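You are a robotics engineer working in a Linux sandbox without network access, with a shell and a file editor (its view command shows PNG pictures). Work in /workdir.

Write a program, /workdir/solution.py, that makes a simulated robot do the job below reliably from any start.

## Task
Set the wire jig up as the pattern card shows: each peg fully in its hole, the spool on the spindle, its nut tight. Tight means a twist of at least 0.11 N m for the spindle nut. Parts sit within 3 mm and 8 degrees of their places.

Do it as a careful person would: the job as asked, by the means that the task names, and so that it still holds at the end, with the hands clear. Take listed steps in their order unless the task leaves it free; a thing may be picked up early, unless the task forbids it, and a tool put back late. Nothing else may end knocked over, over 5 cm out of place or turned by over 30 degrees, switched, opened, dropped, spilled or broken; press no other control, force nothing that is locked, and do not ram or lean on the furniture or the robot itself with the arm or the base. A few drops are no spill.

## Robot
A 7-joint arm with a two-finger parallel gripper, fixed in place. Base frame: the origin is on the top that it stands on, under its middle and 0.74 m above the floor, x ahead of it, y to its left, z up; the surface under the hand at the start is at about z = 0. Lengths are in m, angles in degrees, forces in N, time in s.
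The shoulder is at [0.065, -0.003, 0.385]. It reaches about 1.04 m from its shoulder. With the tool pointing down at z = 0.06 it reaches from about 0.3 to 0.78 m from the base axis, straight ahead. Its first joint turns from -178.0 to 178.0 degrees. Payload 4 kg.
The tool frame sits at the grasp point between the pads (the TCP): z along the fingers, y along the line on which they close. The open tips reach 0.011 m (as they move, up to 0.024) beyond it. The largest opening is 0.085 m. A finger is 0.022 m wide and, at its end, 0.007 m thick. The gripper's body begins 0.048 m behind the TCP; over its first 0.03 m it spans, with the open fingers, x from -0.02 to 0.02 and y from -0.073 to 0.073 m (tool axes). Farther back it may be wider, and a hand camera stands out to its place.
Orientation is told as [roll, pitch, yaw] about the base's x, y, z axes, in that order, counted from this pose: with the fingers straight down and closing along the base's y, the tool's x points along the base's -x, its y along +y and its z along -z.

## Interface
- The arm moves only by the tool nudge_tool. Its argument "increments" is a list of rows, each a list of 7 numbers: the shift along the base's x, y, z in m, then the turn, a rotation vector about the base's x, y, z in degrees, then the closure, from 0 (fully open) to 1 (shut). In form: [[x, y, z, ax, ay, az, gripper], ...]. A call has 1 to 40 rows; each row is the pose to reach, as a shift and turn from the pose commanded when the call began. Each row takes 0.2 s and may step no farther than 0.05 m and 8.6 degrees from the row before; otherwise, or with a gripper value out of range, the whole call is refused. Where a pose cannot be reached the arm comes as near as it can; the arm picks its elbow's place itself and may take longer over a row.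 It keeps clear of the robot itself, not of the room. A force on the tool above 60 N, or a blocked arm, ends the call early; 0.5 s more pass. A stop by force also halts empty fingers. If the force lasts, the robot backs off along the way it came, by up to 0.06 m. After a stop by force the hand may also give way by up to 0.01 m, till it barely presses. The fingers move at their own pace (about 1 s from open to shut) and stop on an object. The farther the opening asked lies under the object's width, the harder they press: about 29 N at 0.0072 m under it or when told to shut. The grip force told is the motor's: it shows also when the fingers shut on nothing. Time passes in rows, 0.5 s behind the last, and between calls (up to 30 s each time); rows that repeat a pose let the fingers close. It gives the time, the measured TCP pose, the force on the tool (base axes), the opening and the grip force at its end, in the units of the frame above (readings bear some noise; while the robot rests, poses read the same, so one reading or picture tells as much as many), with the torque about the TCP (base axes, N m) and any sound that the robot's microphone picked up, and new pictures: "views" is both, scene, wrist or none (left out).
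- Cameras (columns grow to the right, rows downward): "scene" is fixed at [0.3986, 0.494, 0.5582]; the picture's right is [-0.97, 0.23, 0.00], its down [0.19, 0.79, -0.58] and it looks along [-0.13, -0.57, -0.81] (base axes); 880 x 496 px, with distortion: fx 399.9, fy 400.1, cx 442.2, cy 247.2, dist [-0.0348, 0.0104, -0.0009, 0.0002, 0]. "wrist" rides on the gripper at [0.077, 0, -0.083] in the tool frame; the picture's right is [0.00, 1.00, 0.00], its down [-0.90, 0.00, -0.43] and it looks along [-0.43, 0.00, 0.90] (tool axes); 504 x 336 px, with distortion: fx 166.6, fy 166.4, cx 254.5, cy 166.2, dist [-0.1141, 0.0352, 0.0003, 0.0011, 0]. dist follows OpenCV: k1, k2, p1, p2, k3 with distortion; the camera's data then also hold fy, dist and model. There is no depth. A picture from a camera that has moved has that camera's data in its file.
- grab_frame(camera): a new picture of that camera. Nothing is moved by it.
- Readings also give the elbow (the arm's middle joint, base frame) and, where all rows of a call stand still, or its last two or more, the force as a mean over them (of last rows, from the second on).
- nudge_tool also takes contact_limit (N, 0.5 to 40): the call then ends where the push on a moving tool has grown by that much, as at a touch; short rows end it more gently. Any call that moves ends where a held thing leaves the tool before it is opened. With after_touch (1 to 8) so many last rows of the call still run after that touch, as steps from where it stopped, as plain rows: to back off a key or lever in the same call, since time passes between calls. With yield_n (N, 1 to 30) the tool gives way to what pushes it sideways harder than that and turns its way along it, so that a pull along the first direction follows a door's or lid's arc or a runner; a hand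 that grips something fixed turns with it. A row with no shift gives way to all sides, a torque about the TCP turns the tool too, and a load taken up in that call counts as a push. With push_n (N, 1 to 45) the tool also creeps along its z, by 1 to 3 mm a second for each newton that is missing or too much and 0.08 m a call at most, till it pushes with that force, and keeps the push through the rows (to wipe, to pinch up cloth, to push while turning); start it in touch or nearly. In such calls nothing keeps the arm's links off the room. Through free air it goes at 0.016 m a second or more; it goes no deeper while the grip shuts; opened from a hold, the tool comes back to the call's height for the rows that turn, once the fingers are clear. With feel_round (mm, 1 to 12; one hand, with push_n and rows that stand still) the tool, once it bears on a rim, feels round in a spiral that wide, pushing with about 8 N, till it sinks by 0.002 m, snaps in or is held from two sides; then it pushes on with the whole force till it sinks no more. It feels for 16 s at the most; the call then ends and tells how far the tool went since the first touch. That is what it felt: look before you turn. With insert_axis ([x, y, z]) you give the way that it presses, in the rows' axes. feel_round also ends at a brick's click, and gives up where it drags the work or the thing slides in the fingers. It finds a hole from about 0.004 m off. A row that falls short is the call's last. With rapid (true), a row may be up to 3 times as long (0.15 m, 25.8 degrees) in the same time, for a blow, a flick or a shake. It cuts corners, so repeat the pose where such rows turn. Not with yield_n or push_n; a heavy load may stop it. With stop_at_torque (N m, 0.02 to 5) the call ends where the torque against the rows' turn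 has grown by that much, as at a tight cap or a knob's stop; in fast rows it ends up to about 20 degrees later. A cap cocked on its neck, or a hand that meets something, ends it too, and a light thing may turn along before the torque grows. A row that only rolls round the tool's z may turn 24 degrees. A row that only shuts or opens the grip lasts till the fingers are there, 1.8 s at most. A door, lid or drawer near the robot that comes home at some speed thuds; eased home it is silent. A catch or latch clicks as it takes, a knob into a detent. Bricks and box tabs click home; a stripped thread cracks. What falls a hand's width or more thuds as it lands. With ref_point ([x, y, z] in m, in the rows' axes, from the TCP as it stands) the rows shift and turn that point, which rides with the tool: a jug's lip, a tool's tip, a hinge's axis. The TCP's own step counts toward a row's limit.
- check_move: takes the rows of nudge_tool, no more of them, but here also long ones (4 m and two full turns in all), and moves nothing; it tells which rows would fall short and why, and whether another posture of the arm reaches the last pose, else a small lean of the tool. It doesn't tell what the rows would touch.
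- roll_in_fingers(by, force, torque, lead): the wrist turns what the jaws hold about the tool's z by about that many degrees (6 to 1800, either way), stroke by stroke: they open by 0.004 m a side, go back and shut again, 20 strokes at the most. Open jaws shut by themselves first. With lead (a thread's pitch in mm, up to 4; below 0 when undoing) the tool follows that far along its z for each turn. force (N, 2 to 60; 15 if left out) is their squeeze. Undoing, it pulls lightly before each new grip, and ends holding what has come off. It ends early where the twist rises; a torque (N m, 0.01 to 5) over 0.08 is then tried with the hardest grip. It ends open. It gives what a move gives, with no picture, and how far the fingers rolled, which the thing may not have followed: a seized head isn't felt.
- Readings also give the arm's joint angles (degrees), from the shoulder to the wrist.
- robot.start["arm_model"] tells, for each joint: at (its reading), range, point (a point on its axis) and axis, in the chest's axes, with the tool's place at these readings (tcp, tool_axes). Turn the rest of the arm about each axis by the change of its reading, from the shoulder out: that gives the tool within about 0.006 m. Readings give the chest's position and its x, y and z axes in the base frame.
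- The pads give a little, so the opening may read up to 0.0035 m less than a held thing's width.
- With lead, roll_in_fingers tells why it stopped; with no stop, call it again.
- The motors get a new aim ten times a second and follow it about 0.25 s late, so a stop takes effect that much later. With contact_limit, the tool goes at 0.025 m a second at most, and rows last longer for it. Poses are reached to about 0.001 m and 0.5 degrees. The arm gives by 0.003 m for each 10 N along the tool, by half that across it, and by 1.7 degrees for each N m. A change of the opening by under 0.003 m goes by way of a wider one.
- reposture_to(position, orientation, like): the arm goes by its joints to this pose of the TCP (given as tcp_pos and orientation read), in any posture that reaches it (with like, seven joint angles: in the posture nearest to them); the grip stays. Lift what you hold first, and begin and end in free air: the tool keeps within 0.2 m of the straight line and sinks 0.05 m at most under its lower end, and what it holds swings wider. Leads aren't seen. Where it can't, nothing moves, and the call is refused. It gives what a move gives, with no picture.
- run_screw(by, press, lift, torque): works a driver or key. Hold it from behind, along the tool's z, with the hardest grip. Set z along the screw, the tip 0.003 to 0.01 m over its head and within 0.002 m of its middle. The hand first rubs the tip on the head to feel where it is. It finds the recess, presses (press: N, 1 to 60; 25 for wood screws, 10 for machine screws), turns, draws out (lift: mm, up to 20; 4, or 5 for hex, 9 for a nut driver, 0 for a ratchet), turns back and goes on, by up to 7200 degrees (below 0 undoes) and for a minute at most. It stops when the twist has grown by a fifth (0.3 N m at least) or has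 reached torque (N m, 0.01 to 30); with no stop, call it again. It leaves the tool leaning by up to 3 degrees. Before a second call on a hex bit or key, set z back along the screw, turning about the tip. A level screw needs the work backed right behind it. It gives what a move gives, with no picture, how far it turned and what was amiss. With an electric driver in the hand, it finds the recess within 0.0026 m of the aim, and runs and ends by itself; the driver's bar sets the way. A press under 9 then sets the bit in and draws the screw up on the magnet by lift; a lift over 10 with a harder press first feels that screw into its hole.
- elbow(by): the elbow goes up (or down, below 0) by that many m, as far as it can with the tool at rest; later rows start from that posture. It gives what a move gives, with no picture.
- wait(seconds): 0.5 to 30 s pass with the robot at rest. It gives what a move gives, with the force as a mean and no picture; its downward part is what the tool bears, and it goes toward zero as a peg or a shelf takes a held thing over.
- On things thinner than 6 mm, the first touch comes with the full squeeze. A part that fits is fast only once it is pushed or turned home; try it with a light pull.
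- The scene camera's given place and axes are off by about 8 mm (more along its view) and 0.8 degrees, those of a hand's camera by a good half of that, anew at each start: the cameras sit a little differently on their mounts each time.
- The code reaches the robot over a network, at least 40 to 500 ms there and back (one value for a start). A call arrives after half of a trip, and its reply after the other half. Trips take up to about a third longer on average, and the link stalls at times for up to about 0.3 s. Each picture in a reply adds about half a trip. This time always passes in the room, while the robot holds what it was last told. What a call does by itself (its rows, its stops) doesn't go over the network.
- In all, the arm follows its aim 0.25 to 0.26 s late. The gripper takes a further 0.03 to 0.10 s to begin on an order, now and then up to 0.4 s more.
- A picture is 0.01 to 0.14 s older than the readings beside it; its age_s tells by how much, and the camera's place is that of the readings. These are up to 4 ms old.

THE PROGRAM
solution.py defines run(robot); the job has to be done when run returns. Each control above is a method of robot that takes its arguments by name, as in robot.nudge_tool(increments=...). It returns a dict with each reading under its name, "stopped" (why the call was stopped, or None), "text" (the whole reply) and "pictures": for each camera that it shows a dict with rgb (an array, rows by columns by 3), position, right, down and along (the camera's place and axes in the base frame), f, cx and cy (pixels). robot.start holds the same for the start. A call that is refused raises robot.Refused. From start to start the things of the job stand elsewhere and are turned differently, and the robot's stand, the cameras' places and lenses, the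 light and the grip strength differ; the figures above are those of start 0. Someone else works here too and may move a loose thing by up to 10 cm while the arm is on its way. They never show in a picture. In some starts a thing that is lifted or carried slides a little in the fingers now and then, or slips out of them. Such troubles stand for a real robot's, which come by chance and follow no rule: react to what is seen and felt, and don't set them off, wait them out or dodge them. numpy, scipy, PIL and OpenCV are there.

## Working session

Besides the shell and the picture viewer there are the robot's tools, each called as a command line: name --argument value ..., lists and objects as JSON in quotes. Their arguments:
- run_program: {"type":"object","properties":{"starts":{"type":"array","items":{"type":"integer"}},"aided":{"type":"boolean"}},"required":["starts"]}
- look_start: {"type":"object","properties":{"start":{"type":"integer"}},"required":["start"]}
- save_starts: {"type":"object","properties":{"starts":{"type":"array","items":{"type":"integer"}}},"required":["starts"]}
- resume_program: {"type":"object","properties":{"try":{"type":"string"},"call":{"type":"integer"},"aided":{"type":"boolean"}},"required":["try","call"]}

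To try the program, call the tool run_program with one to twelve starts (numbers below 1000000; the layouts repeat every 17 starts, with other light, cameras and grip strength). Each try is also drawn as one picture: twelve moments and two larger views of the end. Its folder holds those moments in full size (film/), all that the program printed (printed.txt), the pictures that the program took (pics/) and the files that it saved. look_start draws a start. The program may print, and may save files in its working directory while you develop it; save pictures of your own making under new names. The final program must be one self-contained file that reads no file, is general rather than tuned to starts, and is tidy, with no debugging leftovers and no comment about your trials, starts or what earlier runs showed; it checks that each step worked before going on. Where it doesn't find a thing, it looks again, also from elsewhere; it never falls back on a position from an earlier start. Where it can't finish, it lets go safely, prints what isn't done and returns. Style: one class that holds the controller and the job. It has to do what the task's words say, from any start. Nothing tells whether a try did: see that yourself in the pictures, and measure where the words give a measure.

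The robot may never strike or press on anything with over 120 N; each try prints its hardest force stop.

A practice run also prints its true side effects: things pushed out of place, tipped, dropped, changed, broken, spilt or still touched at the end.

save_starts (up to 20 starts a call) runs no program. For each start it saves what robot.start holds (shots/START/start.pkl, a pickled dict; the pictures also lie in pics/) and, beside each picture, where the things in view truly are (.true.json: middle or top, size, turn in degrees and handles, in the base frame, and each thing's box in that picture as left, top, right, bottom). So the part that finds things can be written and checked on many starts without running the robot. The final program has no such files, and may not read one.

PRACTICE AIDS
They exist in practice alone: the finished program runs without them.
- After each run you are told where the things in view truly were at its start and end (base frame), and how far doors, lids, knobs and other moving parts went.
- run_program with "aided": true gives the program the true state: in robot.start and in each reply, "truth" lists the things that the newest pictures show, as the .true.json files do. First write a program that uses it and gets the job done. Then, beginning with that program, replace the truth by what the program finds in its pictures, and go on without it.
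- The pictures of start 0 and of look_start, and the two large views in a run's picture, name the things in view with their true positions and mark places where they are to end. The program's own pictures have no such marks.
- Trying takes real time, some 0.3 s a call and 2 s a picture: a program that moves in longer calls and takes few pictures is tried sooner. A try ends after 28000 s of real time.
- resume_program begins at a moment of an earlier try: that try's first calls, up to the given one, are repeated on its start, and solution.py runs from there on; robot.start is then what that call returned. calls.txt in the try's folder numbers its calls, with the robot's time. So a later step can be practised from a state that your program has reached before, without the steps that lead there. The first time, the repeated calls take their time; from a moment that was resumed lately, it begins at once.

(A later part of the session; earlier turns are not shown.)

```bash
cd /workdir; cat dev/lib.py; cat dev/t_card.py; cat dev/ed.py; cat dev/trace.py; cat dev/expo.py; cat dev/brief.sh; ls runs | tail -5
```

```text
import sys,pickle,glob,json,time,os
import numpy as np
sys.path.insert(0,'/workdir/dev')
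from mont import mont as _mont
np.set_printoptions(precision=3,suppress=True,linewidth=200)
exec(''.join(open(f).read() for f in sorted(glob.glob('/workdir/src/p[0-9]*.py'))))
BT={0:(.478,.144,-135),1:(.478,.144,-135),2:(.443,.109,-135),3:(.49,.064,180),4:(.513,.18,-135),5:(.513,.18,-135),6:(.407,.144,-135),7:(.61,.236,0),8:(.44,-.136,180),9:(.44,.214,180),10:(.407,.215,-135),11:(.49,.164,180),12:(.61,.236,0),13:(.443,.25,-135),14:(.44,.214,180),15:(.478,.144,-135),16:(.61,.236,0)}
def true_board(s): b=BT[s%17]; return frame([b[0],b[1],0],turn(b[2]*UP))
def show(ims,cols,scale=1,out='/tmp/m.png'):
    ims=[np.clip(i,0,255).astype(np.uint8) for i in ims]
    _mont([np.ascontiguousarray(i[...,::-1]) if i.ndim==3 else np.dstack([i]*3) for i in ims],cols,out,scale)
def label(im,t):
    im=np.ascontiguousarray(np.clip(im,0,255).astype(np.uint8)); cv2.putText(im,str(t),(2,12),0,.4,(255,0,0),1); return im
def upright(o): return np.ascontiguousarray(np.rot90(o))
RUNS={int(d.split('start')[1]):d for d in sorted(glob.glob('/workdir/runs/00[789]_*'))}
def load(s): return pickle.load(open(RUNS[s]+'/log.pkl','rb'))
def views(D,tag,mount=np.zeros(9)): return [make_view(x['pic'],mount,x['width']) for x in D['log'] if x['tag']==tag and x['cam']=='wrist']
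def truth(D,name): return [t for x in D['log'] for t in x['truth'] if t['name']==name]
def yaw_of(pose): return np.degrees(np.arctan2(pose.R[1,0],pose.R[0,0]))
def wrap(a): return (a+180)%360-180
CAL=pickle.load(open('/workdir/dev/cal.pkl','rb')) if os.path.exists('/workdir/dev/cal.pkl') else {}
def part_sets(s,D=None):
    D=D or load(s); m=CAL[s]['mount']; tags=[]
    for x in D['log']:
        if isinstance(x['tag'],tuple) and x['tag'] not in tags: tags.append(x['tag'])
    for tag in tags:
        ts=[t for x in D['log'] if x['tag']==tag for t in x['truth'] if np.linalg.norm(np.array(t['centre'])-tag[1])<.002]
        yield tag,(ts[0] if len(ts)>=3 else None),views(D,tag,m)
def crop(v,p,half=.03,n=150,img=None):
    c=project(v,p); r=half/np.linalg.norm(v.p-p)*166/max(to_local(v,p)[2]/np.linalg.norm(v.p-p),.3)**1.3
    M=np.array([[n/2/r,0,n/2-c[0]*n/2/r],[0,n/2/r,n/2-c[1]*n/2/r]])
    return cv2.warpAffine(v.rgb if img is None else img,M,(n,n),flags=cv2.INTER_CUBIC),M
NAMES={'copper spool':'spool','spindle nut':'nut'}
def true_parts(D,tags=('high','survey','scene','card')):
    out=[]
    for x in D['log']:
        if x['tag'] in tags:
            for t in x['truth']:
                n=NAMES.get(t['name'],t['name'])
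                if n in SHAPES and not any(o['kind']==n and np.linalg.norm(o['c']-t['centre'])<.004 for o in out): out.append(dict(kind=n,c=np.array(t['centre']),tilt=t['tilt'],yaw=t['yaw']))
    return out
def env(s):
    c=CAL[s]; b=c['board']
    back=[card_solid(c['card'])]+jig_solids(c['jig'])[:2]+stand_solids()[:2]+wall_solids(b)
    return b,back,board_solids(b)+jig_solids(c['jig'])
def centre_of(p):
    sh=SHAPES[p.kind]; return p.p+p.axis*(sh[0][1]+sh[-1][2])/2
def draw(v,part,half=.03,n=150):
    im,M=crop(v,part.p,half,n); im=np.ascontiguousarray(np.clip(im,0,255).astype(np.uint8))
    for piece in SHAPES[part.kind]:
        for u in project(v,outline(piece,v.p,part.p[None],part.axis[None])[0]).reshape(-1,2):
            x,y=M@[*u,1]
            if 0<=x<n-1 and 0<=y<n-1: im[int(round(y)),int(round(x))]=(255,0,255)
    return im
def runlog(d):
    D=pickle.load(open(glob.glob('/workdir/runs/'+d+'*')[0]+'/log.pkl','rb'))
    for x in D['snaps']:
        x['view']=lambda x=x,m=None: make_view(dict(x['pic'],rgb=cv2.imdecode(x['pic']['rgb'],1)),x['mount'] if m is None else m,x['width'])
    return D
def rebuilt(D,start=18):
    J=JigSetter(Record(start=pickle.load(open('/workdir/dev/parts.pkl','rb'))[start]['start']))
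    J.board,J.card,J.jig,J.mount,J.slots=[D[k] for k in('board','card','jig','mount','slots')]; J.clutter=.03
    return J
_START=None
def scene_of(S):
    global _START
    import copy
    _START=_START or pickle.load(open('/workdir/dev/parts.pkl','rb'))[18]['start']
    J=JigSetter(Record(start=_START)); x=S['snaps'][-1]
    J.board,J.card,J.slots,J.jig,J.mount,J.clutter=S['env']['board'],S['env']['card'],copy.deepcopy(S['env']['slots']),x['jig'],x['mount'],.03
    for sl,f in zip(J.slots,x['filled']): sl.filled=f
    return J,[make_view(dict(y['pic'],rgb=cv2.imdecode(y['pic']['rgb'],1)),y['mount'],y['width']) for y in S['snaps']]
def pic(f):
    j=json.load(open(f.replace('.png','.json'))); j['rgb']=cv2.imread(f)[...,::-1].copy(); return j
def pics_of(d): return sorted(glob.glob(glob.glob('/workdir/runs/'+d+'*')[0]+'/pics/*.png'),key=lambda f:(int(os.path.basename(f).split('_')[0]),f))
PATTERN={(1,2):PEGS[0],(5,2):PEGS[0],(1,5):PEGS[1],(5,5):PEGS[1],(2,0):PEGS[2],(4,0):PEGS[2],(3,2):PEGS[2],(3,4):PEGS[2],(3,6):PEGS[2]}
def wood_of(im):
    r,g,b=np.moveaxis(im[:190]+1.,2,0); w=(r/b>1.3)&(g/b>1.25)&(r>=g-3); return np.median(im[:190][w],axis=0) if w.sum()>300 else np.array([200,177,115.])
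def brightened(im,blue): return np.clip(im*(blue/wood_of(im)[2]),0,255).round()
def card_sets():
    for s,t,p in pickle.load(open('/workdir/dev/cards.pkl','rb')):
        im=cv2.imdecode(p['rgb'],1)
        for tag,rgb in [(t,im)]+([('b',brightened(im,175))] if t=='n' else []): yield s,tag,make_view(dict(p,rgb=rgb),np.zeros(9),.0853)
exec(open('/workdir/dev/lib.py').read())
from collections import Counter
C=Counter(); bad=[]; keep=[]
for i,(s,tag,v) in enumerate(card_sets()):
    c=find_card(v,true_board(s)); r=c and read_card(v,c); keep.append(c)
    k='nocard' if not c else 'unread' if not r else 'ok' if r==PATTERN else 'WRONG'; C[tag,k]+=1
    if k!='ok': bad.append((k,label(v.rgb,'%d %d %s %s'%(i,s,tag,k))))
print(sorted(C.items())); pickle.dump(keep,open('/tmp/cardposes.pkl','wb'))
bad.sort(key=lambda b:b[0]); show([b[1] for b in bad[:12]],4,.68)
Fe={}
for (s,tag,v),c in zip(card_sets(),keep):
    if not c: continue
    px=lambda o:project(v,to_world(c,(GRID*CARD_PITCH)[:,None]+o)); rings,mid=[px(tube(r,0,0,.003)) for r in(.009,.001)]
    if sample(v.free,rings).min()<.99: continue
    panel=np.median(sample(tones(v),px(np.array([[.5,.5,0]])*CARD_PITCH)),axis=0); I,O=[np.median(sample(tones(v),a),axis=1)-panel for a in(mid,rings)]
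    d=O[:,0]-I[:,0]
    for cell,i,o,dd in zip(CELLS,I,O,d): Fe.setdefault((PATTERN.get(cell,'-'),tag),[]).append((i[2],o[2],dd,dd/np.median(d)))
for k in sorted(Fe): a=np.array(Fe[k]); print(k,len(a),*[np.percentile(a[:,j],[0,2,50,98,100]).round(2) for j in range(4)])
def sub(path, pairs):
    s=open(path).read()
    for a,b in pairs:
        assert s.count(a)==1,(path,a,s.count(a))
        s=s.replace(a,b)
    open(path,'w').write(s)
def cut(path,a,b,new):
    s=open(path).read(); i=s.index(a); j=s.index(b,i) if b else len(s); open(path,'w').write(s[:i]+new+s[j:])
P0,P1,P2,P3,P4,P5,P6=['/workdir/src/p%s.py'%n for n in '0_head 1_geometry 2_scene 3_parts 4_grips 5_motion 6_job'.split()]


import pickle, time, traceback
LOG=open('log.txt','w')
np.set_printoptions(precision=4,suppress=True,linewidth=200)
def P(*a): print(*[str(x).replace('np.float64','') for x in a],file=LOG,flush=True)
def mm(v): return np.round(np.array(v)*1000,1)
NAMES={'copper spool':'spool','spindle nut':'nut'}
def run(robot):
    J=JigSetter(robot); t0=time.time(); snaps=[]; stack=[]; last={'truth':[]}
    def centre(p): sh=SHAPES[p.kind]; return p.p+p.axis*(sh[0][1]+sh[-1][2])/2
    def versus(p):
        T=[t for t in last['truth'] or [] if NAMES.get(t['name'],t['name'])==p.kind]
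        if not T: return '-'
        t=min(T,key=lambda t:np.linalg.norm(centre(p)-t['centre']))
        return 'err %s tilt %.0f/%s'%(mm(centre(p)-t['centre']),angle(p.axis,-UP),t['tilt'])
    def brief(x):
        if isinstance(x,Record):
            if hasattr(x,'name'): return str(x.name or 'tilt%d'%x.tilt)
            if hasattr(x,'kind'): return '%s%s %.2f'%(x.kind,mm(x.p),getattr(x,'score',0))
            if hasattr(x,'R'): return 'pose%s%s'%(mm(x.p),np.round(J.polar(x)[3:]))
        if isinstance(x,float): return '%.4f'%x
        return str(x)[:60] if isinstance(x,(str,bool,int,np.bool_,type(None))) else '.'
    def wrap(name):
        f=getattr(J,name)
        def g(*a,**k):
            stack.append(name); t=time.time()
            P(' '*len(stack)+'>',name,*[brief(x) for x in a],'@%.0f/%.0f'%(J.reading['clock'],t-t0))
            try: r=f(*a,**k)
            except Setback as e: P(' '*len(stack)+'!',name,e); stack.pop(); raise
            extra=''
            if name=='inspect' and r: extra=versus(r)
            if name=='pick': extra='held %s pitch %.0f w %.4f'%(mm(J.held.p),pitch_of(J.held.axis),J.reading['gripper_width'])
            if name=='survey_jig': extra=' '.join('%s%.2f%s%.0f'%(p.kind[0],p.score,np.round(to_local(J.jig,p.p)*1e3),angle(p.axis,-UP)) for p in J.loose if J.on_jig(p,.02))+' TRUE '+' '.join('%s%s%d'%(NAMES.get(t['name'],t['name'])[0],np.round(to_local(J.jig,t['centre'])*1e3),t['tilt']) for t in last['truth'] or [] if NAMES.get(t['name'],t['name']) in SHAPES and J.on_jig(Record(p=t['centre']),.02) and not any(np.linalg.norm(f.p-t['centre'])<.008 for f in J.fitted()))
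            if name=='survey': extra=' '.join('%s%.2f'%(p.kind[0],p.score) for p in J.loose)
            if name in('calibrate','locate_jig','search_jig'):
                T=[t for t in last['truth'] or [] if t['name']=='wire jig']
                extra='%s %s'%(mm(J.jig.p),T and mm(to_world(J.jig,[.0335,0,0])-T[0]['centre']))+(str(np.round(J.mount*[1e3,1e3,1e3,1,1,1,100,1,1],1)) if name=='calibrate' else '')
            if name=='touch': extra='F %s'%J.reading['ft_force']
            if name=='find_fixtures': extra=[s.name[0]+s.name[-2:] for s in J.slots]
            if r is not None or extra: P(' '*len(stack)+'<',name,brief(r),extra,'%.0fs'%(time.time()-t))
            stack.pop(); return r
        setattr(J,name,g)
    for n in 'find_fixtures read_pattern search_jig locate_jig calibrate survey inspect plan_pick pick touch set_down insert screw_down press_home recover unwind bring review survey_jig is_tight is_seated line_up shove swing_to'.split():
        if hasattr(J,n): wrap(n)
    def tool(name):
        f=getattr(robot,name)
        def g(**k):
            try: r=f(**k)
            except robot.Refused as e: P(' '*len(stack),'  * REFUSED',name,str(e)[:200]); raise
            if name=='grab_frame':
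                last['truth']=r.get('truth'); pic=dict(r['pictures'][k['camera']])
                pic['rgb']=cv2.imencode('.png',np.asarray(pic['rgb'],np.uint8))[1]
                snaps.append(dict(stack=list(stack),cam=k['camera'],pic=pic,truth=r.get('truth'),width=J.reading['gripper_width'],hand=J.measured(),held=J.held and Record(**vars(J.held)),jig=J.jig,mount=J.mount,filled=[s.filled for s in J.slots],clock=J.reading['clock']))
                if J.held: P(' '*len(stack),'  snap',len(snaps)-1,'in hand',versus(J.carried()))
                elif stack[-1:]==['pick']: P(' '*len(stack),'  snap',len(snaps)-1)
            elif name!='nudge_tool' or 'push_n' in k or (r['stopped'] and "row's line" not in r['stopped']):
                P(' '*len(stack),'  *',name,{a:b for a,b in k.items() if a in('feel_round','by')},mm(r['tcp_pos']),'F',r['ft_force'],'q',np.round(r['joint angles']),r['stopped'],*[(a,b) for a,b in r.items() if a not in robot.start and a not in('truth',"joints allow a turn about the tool's z of")])
            return r
        setattr(robot,name,g)
    for n in('nudge_tool','grab_frame','reposture_to','elbow','roll_in_fingers'): tool(n)
    global seen_at
    sa=seen_at
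    def seen_at(*a):
        r=sa(*a); P(' '*len(stack),'  seen_at %.2f'%r,a[0].kind); return r
    global slide_of,label_side
    so,ls=slide_of,label_side
    def slide_of(*a):
        r=so(*a)
        if r.any(): P(' '*len(stack),'  SLIDE',mm(r))
        return r
    def label_side(*a):
        r=ls(*a); P(' '*len(stack),'  label %.2f'%(r*a[1][2])); return r
    if 'inject' in globals(): inject(J,robot,P)
    try: J.run()
    except Exception: print(traceback.format_exc()[-500:]); P(traceback.format_exc())
    P('END',J.reading['clock'],round(time.time()-t0))
    pickle.dump(dict(snaps=snaps,board=J.board,card=J.card,jig=J.jig,mount=J.mount,slots=J.slots),open('log.pkl','wb'))
exec(open('/workdir/dev/lib.py').read())
F={}
for f in sorted(glob.glob('/workdir/runs/*/pics/000_wrist.png')):
    d=f.split('/')[3]
    if not d.startswith(('022','023','024','025')): F.setdefault(int(d.split('start')[1]),f)
for f in glob.glob('/workdir/shots/*/pics/000_wrist.png'): F[int(f.split('/')[3])]=f
rows=[]
for s,f in F.items():
    im=cv2.imread(f)[...,::-1].astype(float); top=im[:190]
    r,g,b=np.moveaxis(top+1,2,0); wood=(r/b>1.3)&(g/b>1.2)&(r>=g-3)
    w=np.median(top[wood],axis=0) if wood.sum()>500 else np.zeros(3)
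    rows.append((s,*w,(top.min(2)>250).mean(),(top.max(2)>252).mean(),np.median(im[310:,230:280]),im.mean()))
A=np.array(rows); A=A[np.argsort(A[:,2])]; np.set_printoptions(precision=2)
print(len(A),'wood G percentiles',np.percentile(A[:,2],[0,2,10,50,90,95,98,100])); print(A[:6]); print(A[-12:])
show([label(cv2.imread(F[int(s)])[...,::-1],int(s)) for s in np.r_[A[:4,0],A[-8:,0]]],4,.65)
print(A[A[:,0]==170015]); B=A[np.argsort(-A[:,5])]; print(B[:14][:,[0,2,4,5,6,7]])
fs=pics_of('031_start170015')
show([label(cv2.resize(pic(f)['rgb'],(504,336)),os.path.basename(f)) for f in fs[:2]+fs[8:18]],4,.68)
print([int(np.median(pic(f)['rgb'][320:,230:280])) for f in fs[1:40]])
#!/bin/bash
# condensed log
grep -v -E '^ *> (touch|bring|locate_jig|plan_pick|press_home|unwind)|elbow \{|snap [0-9]+$|< (bring|locate_jig|plan_pick|unwind|press_home True|insert True)|> inspect' $1/log.txt | sed -e 's/q \[[^]]*\]//' -e 's/  */ /g' -e 's/; the commanded pose is now the measured one//' -e "s/('mean force'[^)]*)//" -e 's/stopped in row 3: it sank and bears again, or is held from two sides/SANK/' -e 's/the tool went since the first touch/went/'| cut -c1-${2:-150}
031_start170011
031_start170013
031_start170014
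031_start170015
031_start170016
```

```bash
cd /workdir; sed -n 245,270p src/p3*; sed -n 1,315p src/p6*
```

```text
                             0.0007, 0, 8, 3, random)
        options.append((value * 1.08, *pose))
    value, middle, axis = max(options, key=lambda option: option[0])
    if kind == "spool" and label_side(middle, axis, views) > 0:
        axis = -axis
    return Record(kind=kind, p=middle, axis=axis, margin=0.0015, score=value)


def seen_at(part, views, backdrops):
    """How well pictures show a part at, or within a little of, its supposed pose."""
    prepare(views, part.kind, backdrops, [])
    middles = part.p + mesh(*[np.arange(-0.002, 0.0021, 0.001)] * 3)
    return likeness(part.kind, views, middles, np.tile(part.axis, (len(middles), 1))).max()


def slide_of(part, view, ways):
    """How far a held part has plainly slid in the fingers along one of the given directions."""
    view = Record(**{**vars(view), "free": np.ones_like(view.free)})
    prepare([view], part.kind, [], [])
    shifts = np.vstack([np.arange(-0.0015, 0.012, 0.0005)[:, None] * way for way in ways])
    scores = likeness(part.kind, [view], part.p + shifts, np.tile(part.axis, (len(shifts), 1)))
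    plain = scores.max() > scores[np.linalg.norm(shifts, axis=1) < 0.0016].max() + 0.16
    return shifts[scores.argmax()] * plain


    def overviews(self, count):
        """Yields pictures of the whole board, from high up."""
        return self.looks(self.board.p + UP * 0.07, count, (0.35,), [(7, 0), (0, 0)], (0, 20 + 5 * count))

    def find_fixtures(self):
        """Finds the board, the jig and the card, calibrates the hand camera and reads the pattern."""
        overview = [make_view(self.robot.start["pictures"]["scene"])]
        self.board, self.jig = self.board or find_board(overview), None
        self.unwind(90 * np.sign(self.polar(self.aim)[5]))
        for heading in (0, 45, -45):
            if not self.board and self.reach([self.from_polar([0.4, heading, HIGH, 0, 0, 0])]):
                overview.append(self.snap())
                self.board = find_board(overview[1:])
        if not self.board:
            raise Setback("the parts board was not found")
        overview = list(self.overviews(2))
        self.board = find_board(overview, None if self.setbacks else self.board) or self.board
        self.search_jig(overview)
        pattern, card_view = self.read_pattern()
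        self.calibrate()
        self.board = find_board([remount(view, self.mount) for view in overview], self.board) or self.board
        self.card = find_card(remount(card_view, self.mount), self.board) or self.card
        self.slots = make_slots(pattern)

    def read_pattern(self):
        """Reads the card from one side after another until two pictures agree."""
        patterns = []
        for slant in (30, 40, 50, 55):
            guess = self.card or card_frame(self.board, -0.06, 0.22, 0)
            for view in self.looks(guess.p, 3, (0.28, 0.32, 0.36), [(13, 0)], (0, slant), -guess.R[:, 2]):
                card = find_card(view, self.board)
                self.card, pattern = card or self.card, card and read_card(view, card)
                if pattern and pattern in patterns:
                    return pattern, view
                patterns.append(pattern)
        raise Setback("the pattern card could not be read")

    def screens(self):
        """The things that may hide holes of the jig from the camera."""
        parts = self.fitted() + ([self.carried()] if self.held else [])
        return stand_solids()[:1] + [solid for part in parts for solid in part_solids(part)]

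    def search_jig(self, views=()):
        """Finds the jig anywhere near the board, from high up."""
        for view in chain(views, self.overviews(4)):
            found = find_jig(view, raised(self.board, UP * (BOARD_TOP + JIG_HEIGHT)), 0.3, range(0, 360, 5))
            if found:
                self.jig = found[0]
                return
        raise Setback("the jig was not found")

    def jig_views(self, count, slants, aside=0.0):
        """Yields close pictures of the jig."""
        return self.looks(to_world(self.jig, [aside, 0, 0.001]), count, (0.16, 0.18, 0.2), [(8, 0)], slants)

    def jig_in(self, views):
        """Yields the jig's frame and the sighting of its holes for each picture that shows it near its place."""
        return filter(None, (find_jig(view, self.jig, 0.02, [0], self.screens()) for view in views))

    def locate_jig(self, glimpses=()):
        """Measures the jig anew, until a picture bears out an earlier one; one taken in passing may do."""
        earlier = [self.jig]
        for slant in (30, 30, 40):
            for jig, _ in self.jig_in(chain(glimpses, self.jig_views(3, (0, slant)))):
                self.jig = jig
                if any(same_jig(jig, other) for other in earlier):
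                    return
                earlier.append(jig)
            glimpses = ()
            self.search_jig()
        raise Setback("the jig could not be measured")

    def calibrate(self):
        """Fits the hand camera's mount and lens to the jig's holes, seen from several sides."""
        sightings = []
        for slants in ((25, 42), (15, 35), (20, 50)):
            for count, limits in ((1, (0, 12)), (4, slants)):
                for jig, sighting in self.jig_in(self.jig_views(count, limits)):
                    self.jig, sightings = jig, sightings[-5:] + [sighting]
            fitted = fit_mount(sightings, self.jig)
            if fitted:
                self.jig, self.mount = fitted
                return
            self.search_jig()
        raise Setback("the hand camera could not be calibrated")

    def supports(self):
        fitted = [solid for part in self.fitted() for solid in part_solids(part)]
        return board_solids(self.board) + jig_solids(self.jig) + fitted

    def backdrops(self, paint=WHITE):
        """The things whose colours could be taken for those of a part."""
        fitted = [solid for part in self.fitted() for solid in part_solids(part)]
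        return self.background() + jig_solids(self.jig)[:2 * (paint == WHITE)] + stand_solids()[:2] + fitted

    def measure(self, guesses, views, spread=0.003):
        """The parts that pictures bear out at the places guessed; on the jig they show less plainly."""
        parts, measured = [], []
        for guess in guesses:
            showing = [view for view in views if sample(view.free, project(view, guess.p[None]))[0] > 0.99]
            parts.append(fit_part(guess, showing if len(showing) > 1 else views, self.supports(),
                                  self.backdrops(PAINT[guess.kind]), self.jig, spread))
        for part in sorted(parts, key=lambda part: -part.score):
            least = 0.5 if not self.on_jig(part) else 0.45 if PAINT[part.kind] == WHITE else LIKELY
            if part.score > least and not any(clash(part, other) for other in measured + self.fitted()):
                measured.append(part)
        return measured

    def missing(self):
        return [slot.kind for slot in self.slots if not slot.filled]

    def wanted(self, paint):
        """The kinds of part of one colour that are still missing."""
        return [kind for kind in SHAPES if PAINT[kind] == paint and kind in self.missing()]

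    def survey(self, wide=False):
        """Looks for loose parts round the board or, from higher up, on all the bench; measures the board anew."""
        self.set_fingers(WIDE)
        low, high = ((-0.62, -0.33), (0.66, 0.36)) if wide else ((-0.47, -0.30), (0.47, 0.24))
        rows, distances = ((-0.24, -0.07, 0.10), (0.29, 0.33, 0.37)) if wide else ((-0.14, 0.09), (0.24, 0.28, 0.33))
        columns = np.linspace(-0.45, 0.45, 6) if wide else np.linspace(-0.30, 0.30, 5)
        views = []
        for y in rows:
            for x in columns * -np.sign(to_local(self.board, self.aim.p)[0] + 1e-9):
                views += self.looks(to_world(self.board, [x, y, 0.04]), 1, distances, [(11, 0), (0, 0)], (0, 35))
        if len(views) >= 8:
            self.board = find_board(views, self.board) or self.board
        found = spot_parts(views, self.board, low, high, self.backdrops(), self.supports()) if views else []
        self.loose = [part for kind in SHAPES
                      for part in [part for part in found if part.kind == kind][:self.missing().count(kind) + 2]]
        self.clutter = 0.030

    def note(self, parts):
        """Takes newly measured parts in place of the earlier sightings of them."""
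        self.loose = parts + [old for old in self.loose if not any(
            PAINT[old.kind] == PAINT[part.kind] and np.linalg.norm(old.p - part.p) < 0.02 for part in parts)]

    def on_jig(self, part, margin=0.0):
        """Whether a part's middle lies over the jig, or within a margin of it."""
        x, y, _ = to_local(self.jig, part.p)
        return -margin < x + 0.083 < 0.233 + margin and abs(y) < 0.083 + margin

    def survey_jig(self):
        """Looks for parts that have landed on the jig: coloured ones show on it, white ones cover holes."""
        views = chain(self.jig_views(3, (10, 35)), self.jig_views(2, (10, 35), aside=0.07))
        sightings = [sighting for jig, sighting in self.jig_in(views) if same_jig(jig, self.jig)]
        if len(sightings) < 2:
            return
        views = [view for view, _, _ in sightings]
        spotted = spot_parts(views, raised(self.jig, -0.012 * UP), (-0.11, -0.11), (0.18, 0.11),
                             self.backdrops(BRASS), self.supports(), [kind for kind in SHAPES if PAINT[kind] != WHITE])
        places = [(PAINT[part.kind], part.p) for part in spotted]
        places += [(WHITE, p) for p in covered_places(sightings, self.jig, self.screens())]
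        guesses = [Record(kind=kind, p=p) for paint, p in places for kind in self.wanted(paint)]
        self.loose = [part for part in self.loose if not self.on_jig(part)]
        self.note(self.measure(guesses, views, spread=0.007))

    def inspect(self, rough):
        """Measures a part and its neighbours from close by; returns the part, or None if it is not there."""
        self.set_fingers(WIDE)
        spots = [(22, 0), (18, 30), (18, -30), (-8, 28), (-8, -28), (0, 0)]
        views = list(self.looks(rough.p, 3, (0.125, 0.145, 0.17, 0.2), spots, (15, 48)))
        self.loose = [part for part in self.loose if part is not rough]
        if len(views) < 2:
            return None
        patch = frame(rough.p * [1, 1, 0], np.eye(3))
        guesses = spot_parts(views, patch, (-0.08, -0.08), (0.08, 0.08), self.backdrops(), self.supports())
        guesses = [guess for guess in guesses if np.linalg.norm(guess.p - rough.p) < 0.055]
        guesses += [rough] * bool(self.on_jig(rough, 0.03))
        guesses += [Record(kind=kind, p=guess.p) for guess in guesses for kind in self.wanted(PAINT[guess.kind])
                    if kind != guess.kind and guess.score < 0.6 and overlap(guess, rough)]
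        measured = self.measure(guesses, views)
        self.note(measured)
        same = [part for part in measured if part.kind == rough.kind]
        return min(same, key=lambda part: np.linalg.norm(part.p - rough.p), default=None)

    # ------------------------------------------------------------ planning

    def open_spots(self, kind):
        """The empty slots for a kind of part, placed in the base frame."""
        slots = [slot for slot in self.slots if slot.kind == kind and not slot.filled]
        for slot in slots:
            slot.p, slot.R = to_world(self.jig, slot.place), self.jig.R
        return slots

    def rest_spots(self, part):
        """A free and handy place on the table, with the ways in which a part can rest there for a new grip."""
        places = to_world(self.board, mesh(np.arange(-0.3, 0.31, 0.02), (-0.15, -0.18, -0.21), [0.015]))
        free = np.min([gap_to(solid, places) for solid in self.obstacles(but=part)]
                      + [np.linalg.norm(places - used, axis=1) for used in self.rests[-2:]], axis=0)
        span = np.linalg.norm((places - self.shoulder)[:, :2], axis=1)
        place = places[np.argmax(np.minimum(free, 0.06) - 0.15 * np.abs(span - 0.5)
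                                 - 0.02 * np.linalg.norm(places - part.p, axis=1))] * [1, 1, 0]
        pieces = SHAPES[part.kind]
        floors = {0: pieces[-1][2], 90: pieces[0][0], 180: -pieces[0][1]}
        return [make_spot(None, part.kind, floors[tilt], p=place + UP * floors[tilt], R=np.eye(3), tilt=tilt)
                for tilt in ((90, 180) if part.kind in PEGS else (0, 90, 180))]

    def placings(self, held, spot, solids, least, start=None):
        """Yields hand poses that bring a held part home to a spot with `least` clearance, the handiest first.

        A part is best laid across the arm's reach: the hand can then lean towards either of its ends.
        """
        def effort(pose):
            outward = abs(pose.R @ held.axis @ unit((spot.p - self.shoulder) * [1, 1, 0])) * (spot.tilt == 90)
            return abs(self.polar(pose)[5] - spin) + 300 * outward + 30 * self.setbacks * self.random.random()

        lean, short = lean_for(held, spot), max(overreach(held, held.p, spot), 0)
        if abs(lean) > spot.lean + 3 or short > spot.spare + 0.003:
            return
        up, spin, tight = spot.R[:, 2], self.polar(start or self.aim)[5], []
        turns = [spot.R @ turn(yaw * UP) @ TOOL_DOWN @ turn([0, lean, 0]) for yaw in range(0, 360, 15)]
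        for pose in sorted((frame(spot.p - R @ held.p, R) for R in turns), key=effort):
            room = min(fits(raised(pose, up * (short + lift)), held.width + 2 * SIDE_GAP, solids) + gain
                       for lift, gain in ((0.004, 0), (0.02, 0), (0, 0.004)))
            if (room > least and self.posture(pose) and self.posture(raised(pose, up * self.hover(spot)))
                    and (not spot.rest or np.ptp(self.free_arc(pose, spot, held, solids)) >= 55)):
                if room > 0.0045:
                    yield pose
                else:
                    tight.append(pose)
        yield from tight

    def free_arc(self, pose, pivot, grip, solids):
        """From and to which angle the hand can swing about a pivot, with the fingers just open."""
        def free(degrees):
            there = swung(pose, pivot, degrees)
            return self.posture(there) and fits(there, grip.width + 2 * SIDE_GAP, solids) > 0.001

        return [sign * 5 * len(list(takewhile(free, sign * np.arange(5, 50, 5)))) for sign in (-1, 1)]

    def hover(self, spot):
        """How far above its place a carried part is clear of the pegs and the spindle."""
        return spot.entry + 0.032 if spot.name else 0.065

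    def plan_pick(self, part, spot):
        """The best grip on a part with which it can be taken to a spot, or None."""
        solids, spin = self.obstacles(but=part), self.polar(self.aim)[5]
        nearby = [solid for solid in solids if gap_to(solid, part.p) < 0.06]
        options = []
        for R, skew in hand_turns(part, awkward=spot.tilt == 90):
            grip = grip_for(part, R, skew)
            lean, tilt = abs(lean_for(grip, spot)), angle(R[:, 2], -UP)
            if lean < spot.lean and grip.opening < WIDE:
                cost = ((3 * lean / spot.lean) ** 2 + (tilt / 22) ** 2 + 8 * abs(R[2, 1]) + abs(skew) / 4
                        + 6 * grip.by_ends + abs(self.polar(frame(part.p, R))[5] - spin) / 120
                        + self.setbacks * self.random.random())
                options.append((cost, R, grip))
        plans, placeable = [], {}
        for cost, R, grip in sorted(options, key=lambda option: option[0]):
            place = self.posture(frame(part.p - R[:, 2] * 0.02, R)) and best_place(grip, part, R, spot, nearby)
            if not place:
                continue
            grip.p, way = place[1], unit(UP - R[:, 1] * R[2, 1])
            grip.pose = frame(part.p - R @ grip.p, R)
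            grip.above = raised(grip.pose, way * max(0.075 - part.p[2], 0.045) / way[2])
            room = [fits(raised(grip.pose, way * lift), grip.opening, solids) for lift in (0, 0.008, 0.02, 0.04)]
            if min(room) < 0.0008 or not self.posture(grip.pose) or not self.posture(grip.above):
                continue
            key = tuple(np.round(np.r_[grip.p * 500, grip.axis * 20, lean_for(grip, spot)]))
            if key not in placeable:
                placeable[key] = next(self.placings(grip, spot, solids, 0.003), None)
            if placeable[key]:
                plans.append((cost - place[0] - 300 * min(*room[1:], 0.008), grip))
                if len(plans) == 20:
                    break
        grips = [grip for _, grip in sorted(plans, key=lambda plan: plan[0])]
        return next(chain((grip for grip in grips if self.carries_low(grip, spot, solids)), grips), None)

    def carries_low(self, grip, spot, solids):
        """Whether a part can go from its pick to a spot close over the bench, with no change of posture."""
        goals = (raised(pose, spot.R[:, 2] * self.hover(spot))
                 for pose in islice(self.placings(grip, spot, solids, 0.003, grip.above), 8))
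        posture = self.posture(grip.above)
        return any(self.trackable(sum(self.route(grip.above, goal, 0.1), []), posture) for goal in goals)

    def pushes(self, part, solids):
        """The ways and lengths by which a part is free to be pushed, those that end in the open first."""
        points, found = part_points(part), []
        ring = tube(width_of(part.kind) / 2 + 0.035, 0, 0, 0.006) + [*part.p[:2], points[:, 2].min() + 0.004]
        for way in (turn(heading * UP) @ self.board.R[:, 0] for heading in range(0, 360, 15)):
            for length in np.arange(0.01, 0.16, 0.01):
                if clearance(points + way * length + UP * 0.005, solids) < -0.002:
                    break
                cramped = np.mean(gap_to_any(solids, ring + way * length) < 0)
                span = np.linalg.norm((part.p + way * length - self.shoulder)[:2])
                found.append((cramped + 2 * abs(length - 0.03) + 3 * max(abs(span - 0.5) - 0.2, 0)
                              + 0.02 * self.setbacks * self.random.random(), way, length))
        return [push[1:] for push in sorted(found, key=lambda push: push[0])]

    def free_leans(self, part, solids):
        """The leans at which the shut hand can come down on a part, the slightest first."""
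        def free(lean):
            turns = (lean @ turn(yaw * UP) @ TOOL_DOWN for yaw in range(0, 360, 30))
            poses = (frame(part.p + UP * 0.02 - R[:, 2] * fingertip(0.0), R) for R in turns)
            return any(fits(pose, 0.0, solids) > -0.012 and self.posture(pose) for pose in poses)

        ways = [turn(heading * UP) @ self.board.R[:, 0] for heading in range(0, 360, 20)]
        return list(filter(free, [np.eye(3)] + [turn(tilt * way) for tilt in (15, 30, 45) for way in ways]))

    def plan_shove(self, part):
        """How the shut fingers can move a part into the open: (first pose, shift, whether from on top); or None."""
        solids, tips = self.obstacles(but=part), hand_points(0.0)[0]
        nearby = [solid for solid in solids if gap_to(solid, part.p) < 0.06]
        pushes, leans = self.pushes(part, solids)[:80], self.free_leans(part, solids)
        for (way, length), lean, yaw in product(pushes, leans, range(0, 360, 90)):
            R = lean @ np.c_[way, np.cross(UP, way), UP] @ turn(yaw * UP) @ TOOL_DOWN
            fingers = tips @ R.T
            for p, on_top in shove_starts(part, way, fingers):
                if clearance(fingers + p, nearby) > 0.001:
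                    start, shift = frame(p, R), way * (length + SHOVE_GAP * (not on_top))
                    path = between(raised(start, UP * 0.07), start, 0.015) + between(start, raised(start, shift), 0.006)
                    if all(fits(pose, 0.0, solids) > 0.001 and self.posture(pose) for pose in path[::-1]):
                        return start, shift, on_top
        return None
```

```bash
cd /workdir; cat src/p5*
```

```text
# ---------------------------------------------------------------- the robot and its job

class Setback(Exception):
    """A step did not work; the job goes on from a fresh look."""


class JigSetter:
    def __init__(self, robot):
        self.robot, self.reading = robot, robot.start
        self.aim = self.measured()              # the pose last commanded
        self.doubt = 1.0                        # variance of that, in units of the arm's own scatter
        self.opening = WIDE
        self.mount = np.zeros(9)
        self.board = self.card = self.jig = self.held = None
        self.unchecked = None                   # the slot that is to be felt next
        self.disturbed = False                  # whether something has fallen or was in the way
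        self.loose, self.slots, self.rests = [], [], []
        self.stuck = set()                      # kinds of part on which no grip was found
        self.put_off = []                       # kinds of part, once for each time that they were left
        self.setbacks = self.searches = 0       # since a part was last fitted
        self.random = np.random.default_rng(0)
        self.clutter = 0.045                    # the height up to which something unseen may stand
        model = robot.start["arm_model"]
        chest = frame(robot.start["chest position"], np.transpose(robot.start["chest axes"]))
        joints = to_world(chest, model["point"])
        self.arm = Record(at=np.array(model["at"]), limits=np.transpose(model["range"]), joints=joints,
                          axes=unit(np.array(model["axis"]) @ chest.R.T), tool=self.measured())
        self.shoulder = np.array([*joints[0, :2], joints[1, 2]])
        self.upper_arm, self.forearm = (np.linalg.norm(joints[k + 2] - joints[k]) for k in (1, 3))
        self.hand_length = np.linalg.norm(self.arm.tool.p - joints[5])

    # ------------------------------------------------------------ the arm

    def measured(self):
        orientation = Rotation.from_euler("xyz", self.reading["orientation"], degrees=True)
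        return frame(self.reading["tcp_pos"], orientation.as_matrix() @ TOOL_DOWN)

    def posture(self, pose):
        """The elbow-up joint angles that reach a pose with some room to spare, or None."""
        wrist = pose.p - self.hand_length * pose.R[:, 2] - self.shoulder
        span, a, b = np.linalg.norm(wrist), self.upper_arm, self.forearm
        bend = np.degrees(np.arccos(np.clip((span ** 2 - a * a - b * b) / (2 * a * b), -1, 1)))
        if not 14 < bend < 141:
            return None
        lean = angle(wrist, UP) - np.degrees(np.arcsin(b * np.sin(np.radians(bend)) / span))
        heading = np.degrees(np.arctan2(wrist[1], wrist[0]))
        M = (turn(heading * UP) @ turn([0, lean + bend, 0])).T @ pose.R * [-1, -1, 1]
        fold = angle(M[:, 2], UP)
        first, last = -np.degrees([np.arctan2(M[1, 2], M[0, 2]), np.arctan2(M[2, 1], -M[2, 0])])
        if abs(first) > 110:
            first, fold, last = first % 360 - 180, -fold, last % 360 - 180
        if abs(fold) > 110 or abs(last) > 160 or abs(self.polar(pose)[5]) > 155:
            return None
        angles = np.array([heading, lean, 0.0, bend, first, fold, last])
        return angles.tolist() if self.arm_clear(angles) else None

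    def skeleton(self, angles):
        """The joints' places and axes, and the tool's pose, at the given joint angles."""
        moved, joints, axes = frame(np.zeros(3), np.eye(3)), [], []
        for joint, axis, change in zip(self.arm.joints, self.arm.axes, angles - self.arm.at):
            joints.append(to_world(moved, joint))
            axes.append(moved.R @ axis)
            moved.R = moved.R @ turn(axis * change)
            moved.p = joints[-1] - moved.R @ joint
        return np.array(joints), np.array(axes), frame(to_world(moved, self.arm.tool.p), moved.R @ self.arm.tool.R)

    def arm_clear(self, angles):
        """Whether joint angles are within range and keep the links off the card and the walls."""
        if np.any(angles < self.arm.limits[0] + 3) or np.any(angles > self.arm.limits[1] - 3):
            return False
        joints = self.skeleton(angles)[0]
        line = np.vstack([np.linspace(joints[k], joints[k + 2], 12) for k in (1, 3)])
        solids = stand_solids()[2:] + (self.background() if self.board else [])
        return clearance(line[2:], solids, far=0.1) > LINK_RADIUS

    def track(self, poses, angles=None):
        """The joint angles after following poses with the least motion; None if that won't do."""
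        angles = np.array(angles or self.reading["joint angles"], float)
        for pose in poses:
            for _ in range(3):
                joints, axes, tool = self.skeleton(angles)
                jacobian = np.hstack([np.cross(axes, tool.p - joints), axes]).T
                error = np.r_[pose.p - tool.p, np.radians(turn_between(tool.R, pose.R))]
                angles += np.degrees(jacobian.T @ np.linalg.solve(jacobian @ jacobian.T + 1e-4 * np.eye(6), error))
            if np.linalg.norm(error) > 0.003 or not self.arm_clear(angles):
                return None
        return angles.tolist()

    def polar(self, pose):
        """Radius, heading, height, two tilts and spin; the spin is 0 with the camera outward."""
        x, y, _ = pose.p - self.shoulder
        heading = np.degrees(np.arctan2(y, x))
        R = turn(-heading * UP) @ pose.R
        tilt = unit(np.cross(-UP, R[:, 2])) * angle(-UP, R[:, 2])
        camera_side = turn(-tilt) @ R[:, 0]
        return np.array([np.hypot(x, y), heading, pose.p[2], *tilt[:2],
                         np.degrees(np.arctan2(camera_side[1], camera_side[0]))])

    def from_polar(self, values):
        radius, heading, height, tilt_x, tilt_y, spin = values
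        outward = turn(heading * UP)
        return frame(self.shoulder * [1, 1, 0] + outward[:, 0] * radius + height * UP,
                     outward @ turn([tilt_x, tilt_y, 0]) @ turn(spin * UP) * [1, -1, -1])

    def background(self):
        """The walls and the card or, until that is found, all the room where it may stand."""
        if not self.card:
            return wall_solids(self.board) + [box(self.board, (-0.35, 0.13, 0), (0.35, WALLS[1], 0.27))]
        return wall_solids(self.board) + [card_solid(self.card, rough=not self.slots)]

    def fixtures(self):
        if not self.board:
            return []
        return board_solids(self.board) + self.background() + (jig_solids(self.jig) if self.jig else [])

    def seated(self, slot):
        return Record(kind=slot.kind, p=to_world(self.jig, slot.place), axis=-self.jig.R[:, 2], margin=0.002, score=1.0)

    def fitted(self, but=None):
        return [self.seated(slot) for slot in self.slots if slot is not but and (slot.filled or slot is self.unchecked)]

    def obstacles(self, but=None):
        parts = [part for part in self.loose if part is not but and part.score >= LIKELY] + self.fitted(but)
        return stand_solids() + self.fixtures() + [s for part in parts for s in part_solids(part, part.margin)]

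    def surroundings(self):
        """The obstacles, and a layer over the bench that the hand stays out of while it travels."""
        return self.obstacles() + [box(frame(np.zeros(3), np.eye(3)), (-2, -2, -1), (2, 2, self.clutter))]

    def room(self, pose, solids):
        """The clearance of the hand as it is now, and of the part that it carries, at a pose."""
        points = hand_points(round(self.reading["gripper_width"], 3)) + ((part_points(self.held),) if self.held else ())
        return clearance(to_world(pose, np.vstack(points)), solids)

    def rows(self, poses):
        closure = float(np.clip(1 - self.opening / WIDE, 0, 1))
        return [[*map(float, pose.p - self.aim.p), *map(float, turn_between(self.aim.R, pose.R)), closure]
                for pose in poses]

    def send(self, poses, **options):
        """Runs poses as the rows of one call and keeps track of the pose commanded."""
        self.reading = self.robot.nudge_tool(increments=self.rows(poses), **options)
        stopped, now = self.reading["stopped"], self.measured()
        if stopped and "row's line" in stopped:
            way = unit(poses[-1].p - self.aim.p)
            self.aim, self.doubt = frame(self.aim.p + way * (way @ (now.p - self.aim.p)), self.aim.R), self.doubt + 0.3
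        elif stopped:
            self.aim, self.doubt = now, 0.3
        elif "push_n" in options:
            self.aim, self.doubt = now, 50.0
        else:
            self.aim = poses[-1]
        if self.held and not self.gripping(self.held):
            kind, self.held, self.disturbed = self.held.kind, None, True
            raise Setback(f"the {kind} left the fingers")
        return stopped

    def gripping(self, grip):
        return -0.006 < self.reading["gripper_width"] - grip.width < 0.003

    def settle(self):
        """In free air the measured pose tells where the commanded one lies."""
        now, self.doubt = self.measured(), self.doubt + 0.01
        gain = self.doubt / (self.doubt + 1)
        self.aim = frame(self.aim.p + gain * (now.p - self.aim.p),
                         turn(gain * turn_between(self.aim.R, now.R)) @ self.aim.R)
        self.doubt *= 1 - gain

    def line(self, p, step=0.012, **options):
        """Moves straight to a place; returns why it stopped early, or None."""
        step = max(step, np.linalg.norm(p - self.aim.p) / 39)
        return self.send(between(self.aim, frame(p, self.aim.R), step), **options)

    def set_fingers(self, opening):
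        self.opening = float(np.clip(opening, 0, WIDE))
        self.send([self.aim])

    def route(self, start, goal, height):
        """The poses of three legs: up to a height (if not above it), round the base, and down to the goal."""
        ends = self.polar(start), self.polar(goal)
        corners = [v + max(height - v[2], 0) * np.array([-0.3 * (v[0] > 0.68), 0, 1, 0, 0, 0]) for v in ends]
        dense = [self.from_polar(values) for values in np.linspace(*corners, 9)]
        count = int(np.ceil(8 * max(rows_needed(a, b) for a, b in zip(dense, dense[1:]))))
        return (between(start, dense[0]) if height > ends[0][2] else [],
                [self.from_polar(values) for values in np.linspace(*corners, count + 1)[1:]],
                between(dense[-1], goal) if height > ends[1][2] else [])

    def route_clear(self, poses, solids):
        """Whether the hand keeps its distance on a route; it may come closer where the ends do."""
        def needed(pose):
            return min([0.02] + [room + 0.15 * np.linalg.norm(pose.p - p) for room, p in ends]) - 0.002

        ends = [(self.room(end, solids), end.p) for end in (self.aim, poses[-1])]
        halfway = [frame((a.p + b.p) / 2, b.R) for a, b in zip([self.aim] + poses, poses)]
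        return all(self.room(pose, solids) > needed(pose) for pose in poses + halfway)

    def trackable(self, poses, angles=None):
        """Whether the arm can follow poses and end with its wrist well within its range."""
        angles = self.track(poses, angles)
        return bool(angles) and abs(angles[4]) < 130 and abs(angles[6]) < 166

    def glide_to(self, goal):
        """Goes to a pose by the lowest clear route that needs no change of posture; tells whether it got there."""
        solids = self.surroundings()
        for height in ROUTE_HEIGHTS:
            poses = sum(self.route(self.aim, goal, height), [])
            if self.trackable(poses) and self.route_clear(poses, solids):
                return self.follow(poses)
        return False

    def swing_to(self, goal):
        """Goes to a pose with a change of posture in free air; tells whether it got there."""
        solids, posture = self.surroundings(), self.posture(goal)
        for height in ROUTE_HEIGHTS[3:] if posture else ():
            rise, sweep, fall = self.route(self.aim, goal, height)
            first, last = self.track(rise), self.track(fall[::-1] + sweep[-1:], posture)
            if first and last and all(map(self.arm_clear, np.linspace(first, last, 12))):
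                swing = [self.skeleton(angles)[2] for angles in np.linspace(first, last, 24)]
                lowest = min(pose.p[2] for pose in swing)
                if lowest > 0.15 and self.route_clear(rise + swing + sweep[-1:] + fall, solids):
                    return self.follow(rise) and self.reposture(sweep[-1], last) and self.follow(fall)
        return False

    def follow(self, poses):
        """Runs a route in as few calls as the rows' limits allow; tells whether it got there."""
        while poses:
            count = 1
            while count < min(40, len(poses)) and np.linalg.norm(turn_between(self.aim.R, poses[count].R)) < 100:
                count += 1
            if self.send(poses[:count]):
                return False
            poses = poses[count:]
        self.settle()
        return True

    def reposture(self, pose, angles, splits=2):
        """Takes a pose by way of the joints, near the given angles; a swing too wide for one call is split."""
        orientation = Rotation.from_matrix(pose.R @ TOOL_DOWN).as_euler("xyz", degrees=True).tolist()
        try:
            self.reading = self.robot.reposture_to(position=pose.p.tolist(), orientation=orientation, like=angles)
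        except self.robot.Refused:
            way = np.linspace(self.reading["joint angles"], angles, 13)
            poses, solids = [self.skeleton(step)[2] for step in way], self.surroundings()
            clear = all(map(self.arm_clear, way[1:])) and min(self.room(step, solids) for step in poses) > 0.025
            return (splits > 0 and clear and self.reposture(poses[6], way[6].tolist(), splits - 1)
                    and self.reposture(pose, angles, splits - 1))
        self.aim, self.doubt = (self.measured(), 1.0) if self.reading["stopped"] else (pose, 0.0)
        return not self.reading["stopped"]

    def unwind(self, spin=0.0):
        """Rises above the card's height and takes the arm's plain posture in front of the board."""
        self.line(self.aim.p + UP * np.clip(HIGH - self.aim.p[2], 0, 0.12), step=0.04)
        middle = to_world(self.board, [0, -0.08, 0]) if self.board else self.aim.p
        for place in (self.aim.p, middle):
            radius, heading = self.polar(frame(place, self.aim.R))[:2]
            home = self.from_polar([np.clip(radius, 0.38, 0.55), heading, HIGH, 0, 0, spin])
            if self.track(between(self.aim, frame(home.p, self.aim.R))):
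                self.line(home.p, step=0.04)
        return self.reposture(home, self.posture(home))

    def reach(self, poses):
        """Goes to the first of a few poses that it can get to in the simplest way; returns that pose or None."""
        if abs(self.reading["joint angles"][2]) > 20:
            self.reading = self.robot.elbow(by=0.3)
        goals = []
        for goal in islice(poses, 8):
            goals.append(goal)
            if self.glide_to(goal):
                return goal
        for goal in goals[:4]:
            if self.swing_to(goal):
                return goal
        for goal in goals[:2]:
            if self.unwind(self.polar(goal)[5]) and (self.glide_to(goal) or self.swing_to(goal)):
                return goal
        return None

    # ------------------------------------------------------------ looking

    def snap(self):
        picture = self.robot.grab_frame(camera="wrist")["pictures"]["wrist"]
        return make_view(picture, self.mount, self.reading["gripper_width"])

    def viewpoints(self, target, distances, spots, slants, unlike=(), axis=-UP):
        """Poses that show a target at one of the picture's spots, the handiest first.

        The line of sight keeps within `slants` of the axis and differs from those in `unlike`.
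        """
        now, heading = self.polar(self.aim), self.polar(frame(target, self.aim.R))[1]
        settings = [now[3:]] + [(tilt * np.cos(a), tilt * np.sin(a), spin) for tilt in (0, 15, 30, 45)
                                for a in np.radians(range(0, 360 if tilt else 1, 45)) for spin in range(-135, 136, 27)]
        options = []
        for setting in settings:
            R = self.from_polar([0, heading, 0, *setting]).R
            effort = np.linalg.norm(setting - now[3:]) / 60 + np.hypot(*setting[:2]) / 100
            for ahead, aside in spots:
                ray = R @ unit(np.array([-np.tan(np.radians(ahead)), np.tan(np.radians(aside)), 1]))
                novelty = min([angle(ray, other) for other in unlike], default=60)
                if slants[0] <= angle(ray, axis) <= slants[1] and novelty > 22:
                    options += [(effort - min(novelty, 55) / 20 + 3 * distance / distances[0],
                                 target - ray * distance - R @ CAMERA, R) for distance in distances]
        solids, screens = self.surroundings(), [solid for solid in self.fixtures() if gap_to(solid, target) > 0.002]
        for _, p, R in sorted(options, key=lambda option: option[0]):
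            pose = frame(p, R)
            if (self.posture(pose) and not hidden(to_world(pose, CAMERA), target, screens)
                    and self.room(pose, solids) > 0.018):
                yield pose

    def looks(self, target, count, distances, spots, slants, axis=-UP):
        """Yields pictures of a target from up to `count` different sides."""
        rays = []
        while len(rays) < count and self.reach(self.viewpoints(target, distances, spots, slants, rays, axis)):
            view = self.snap()
            rays.append(unit(target - view.p))
            yield view
```

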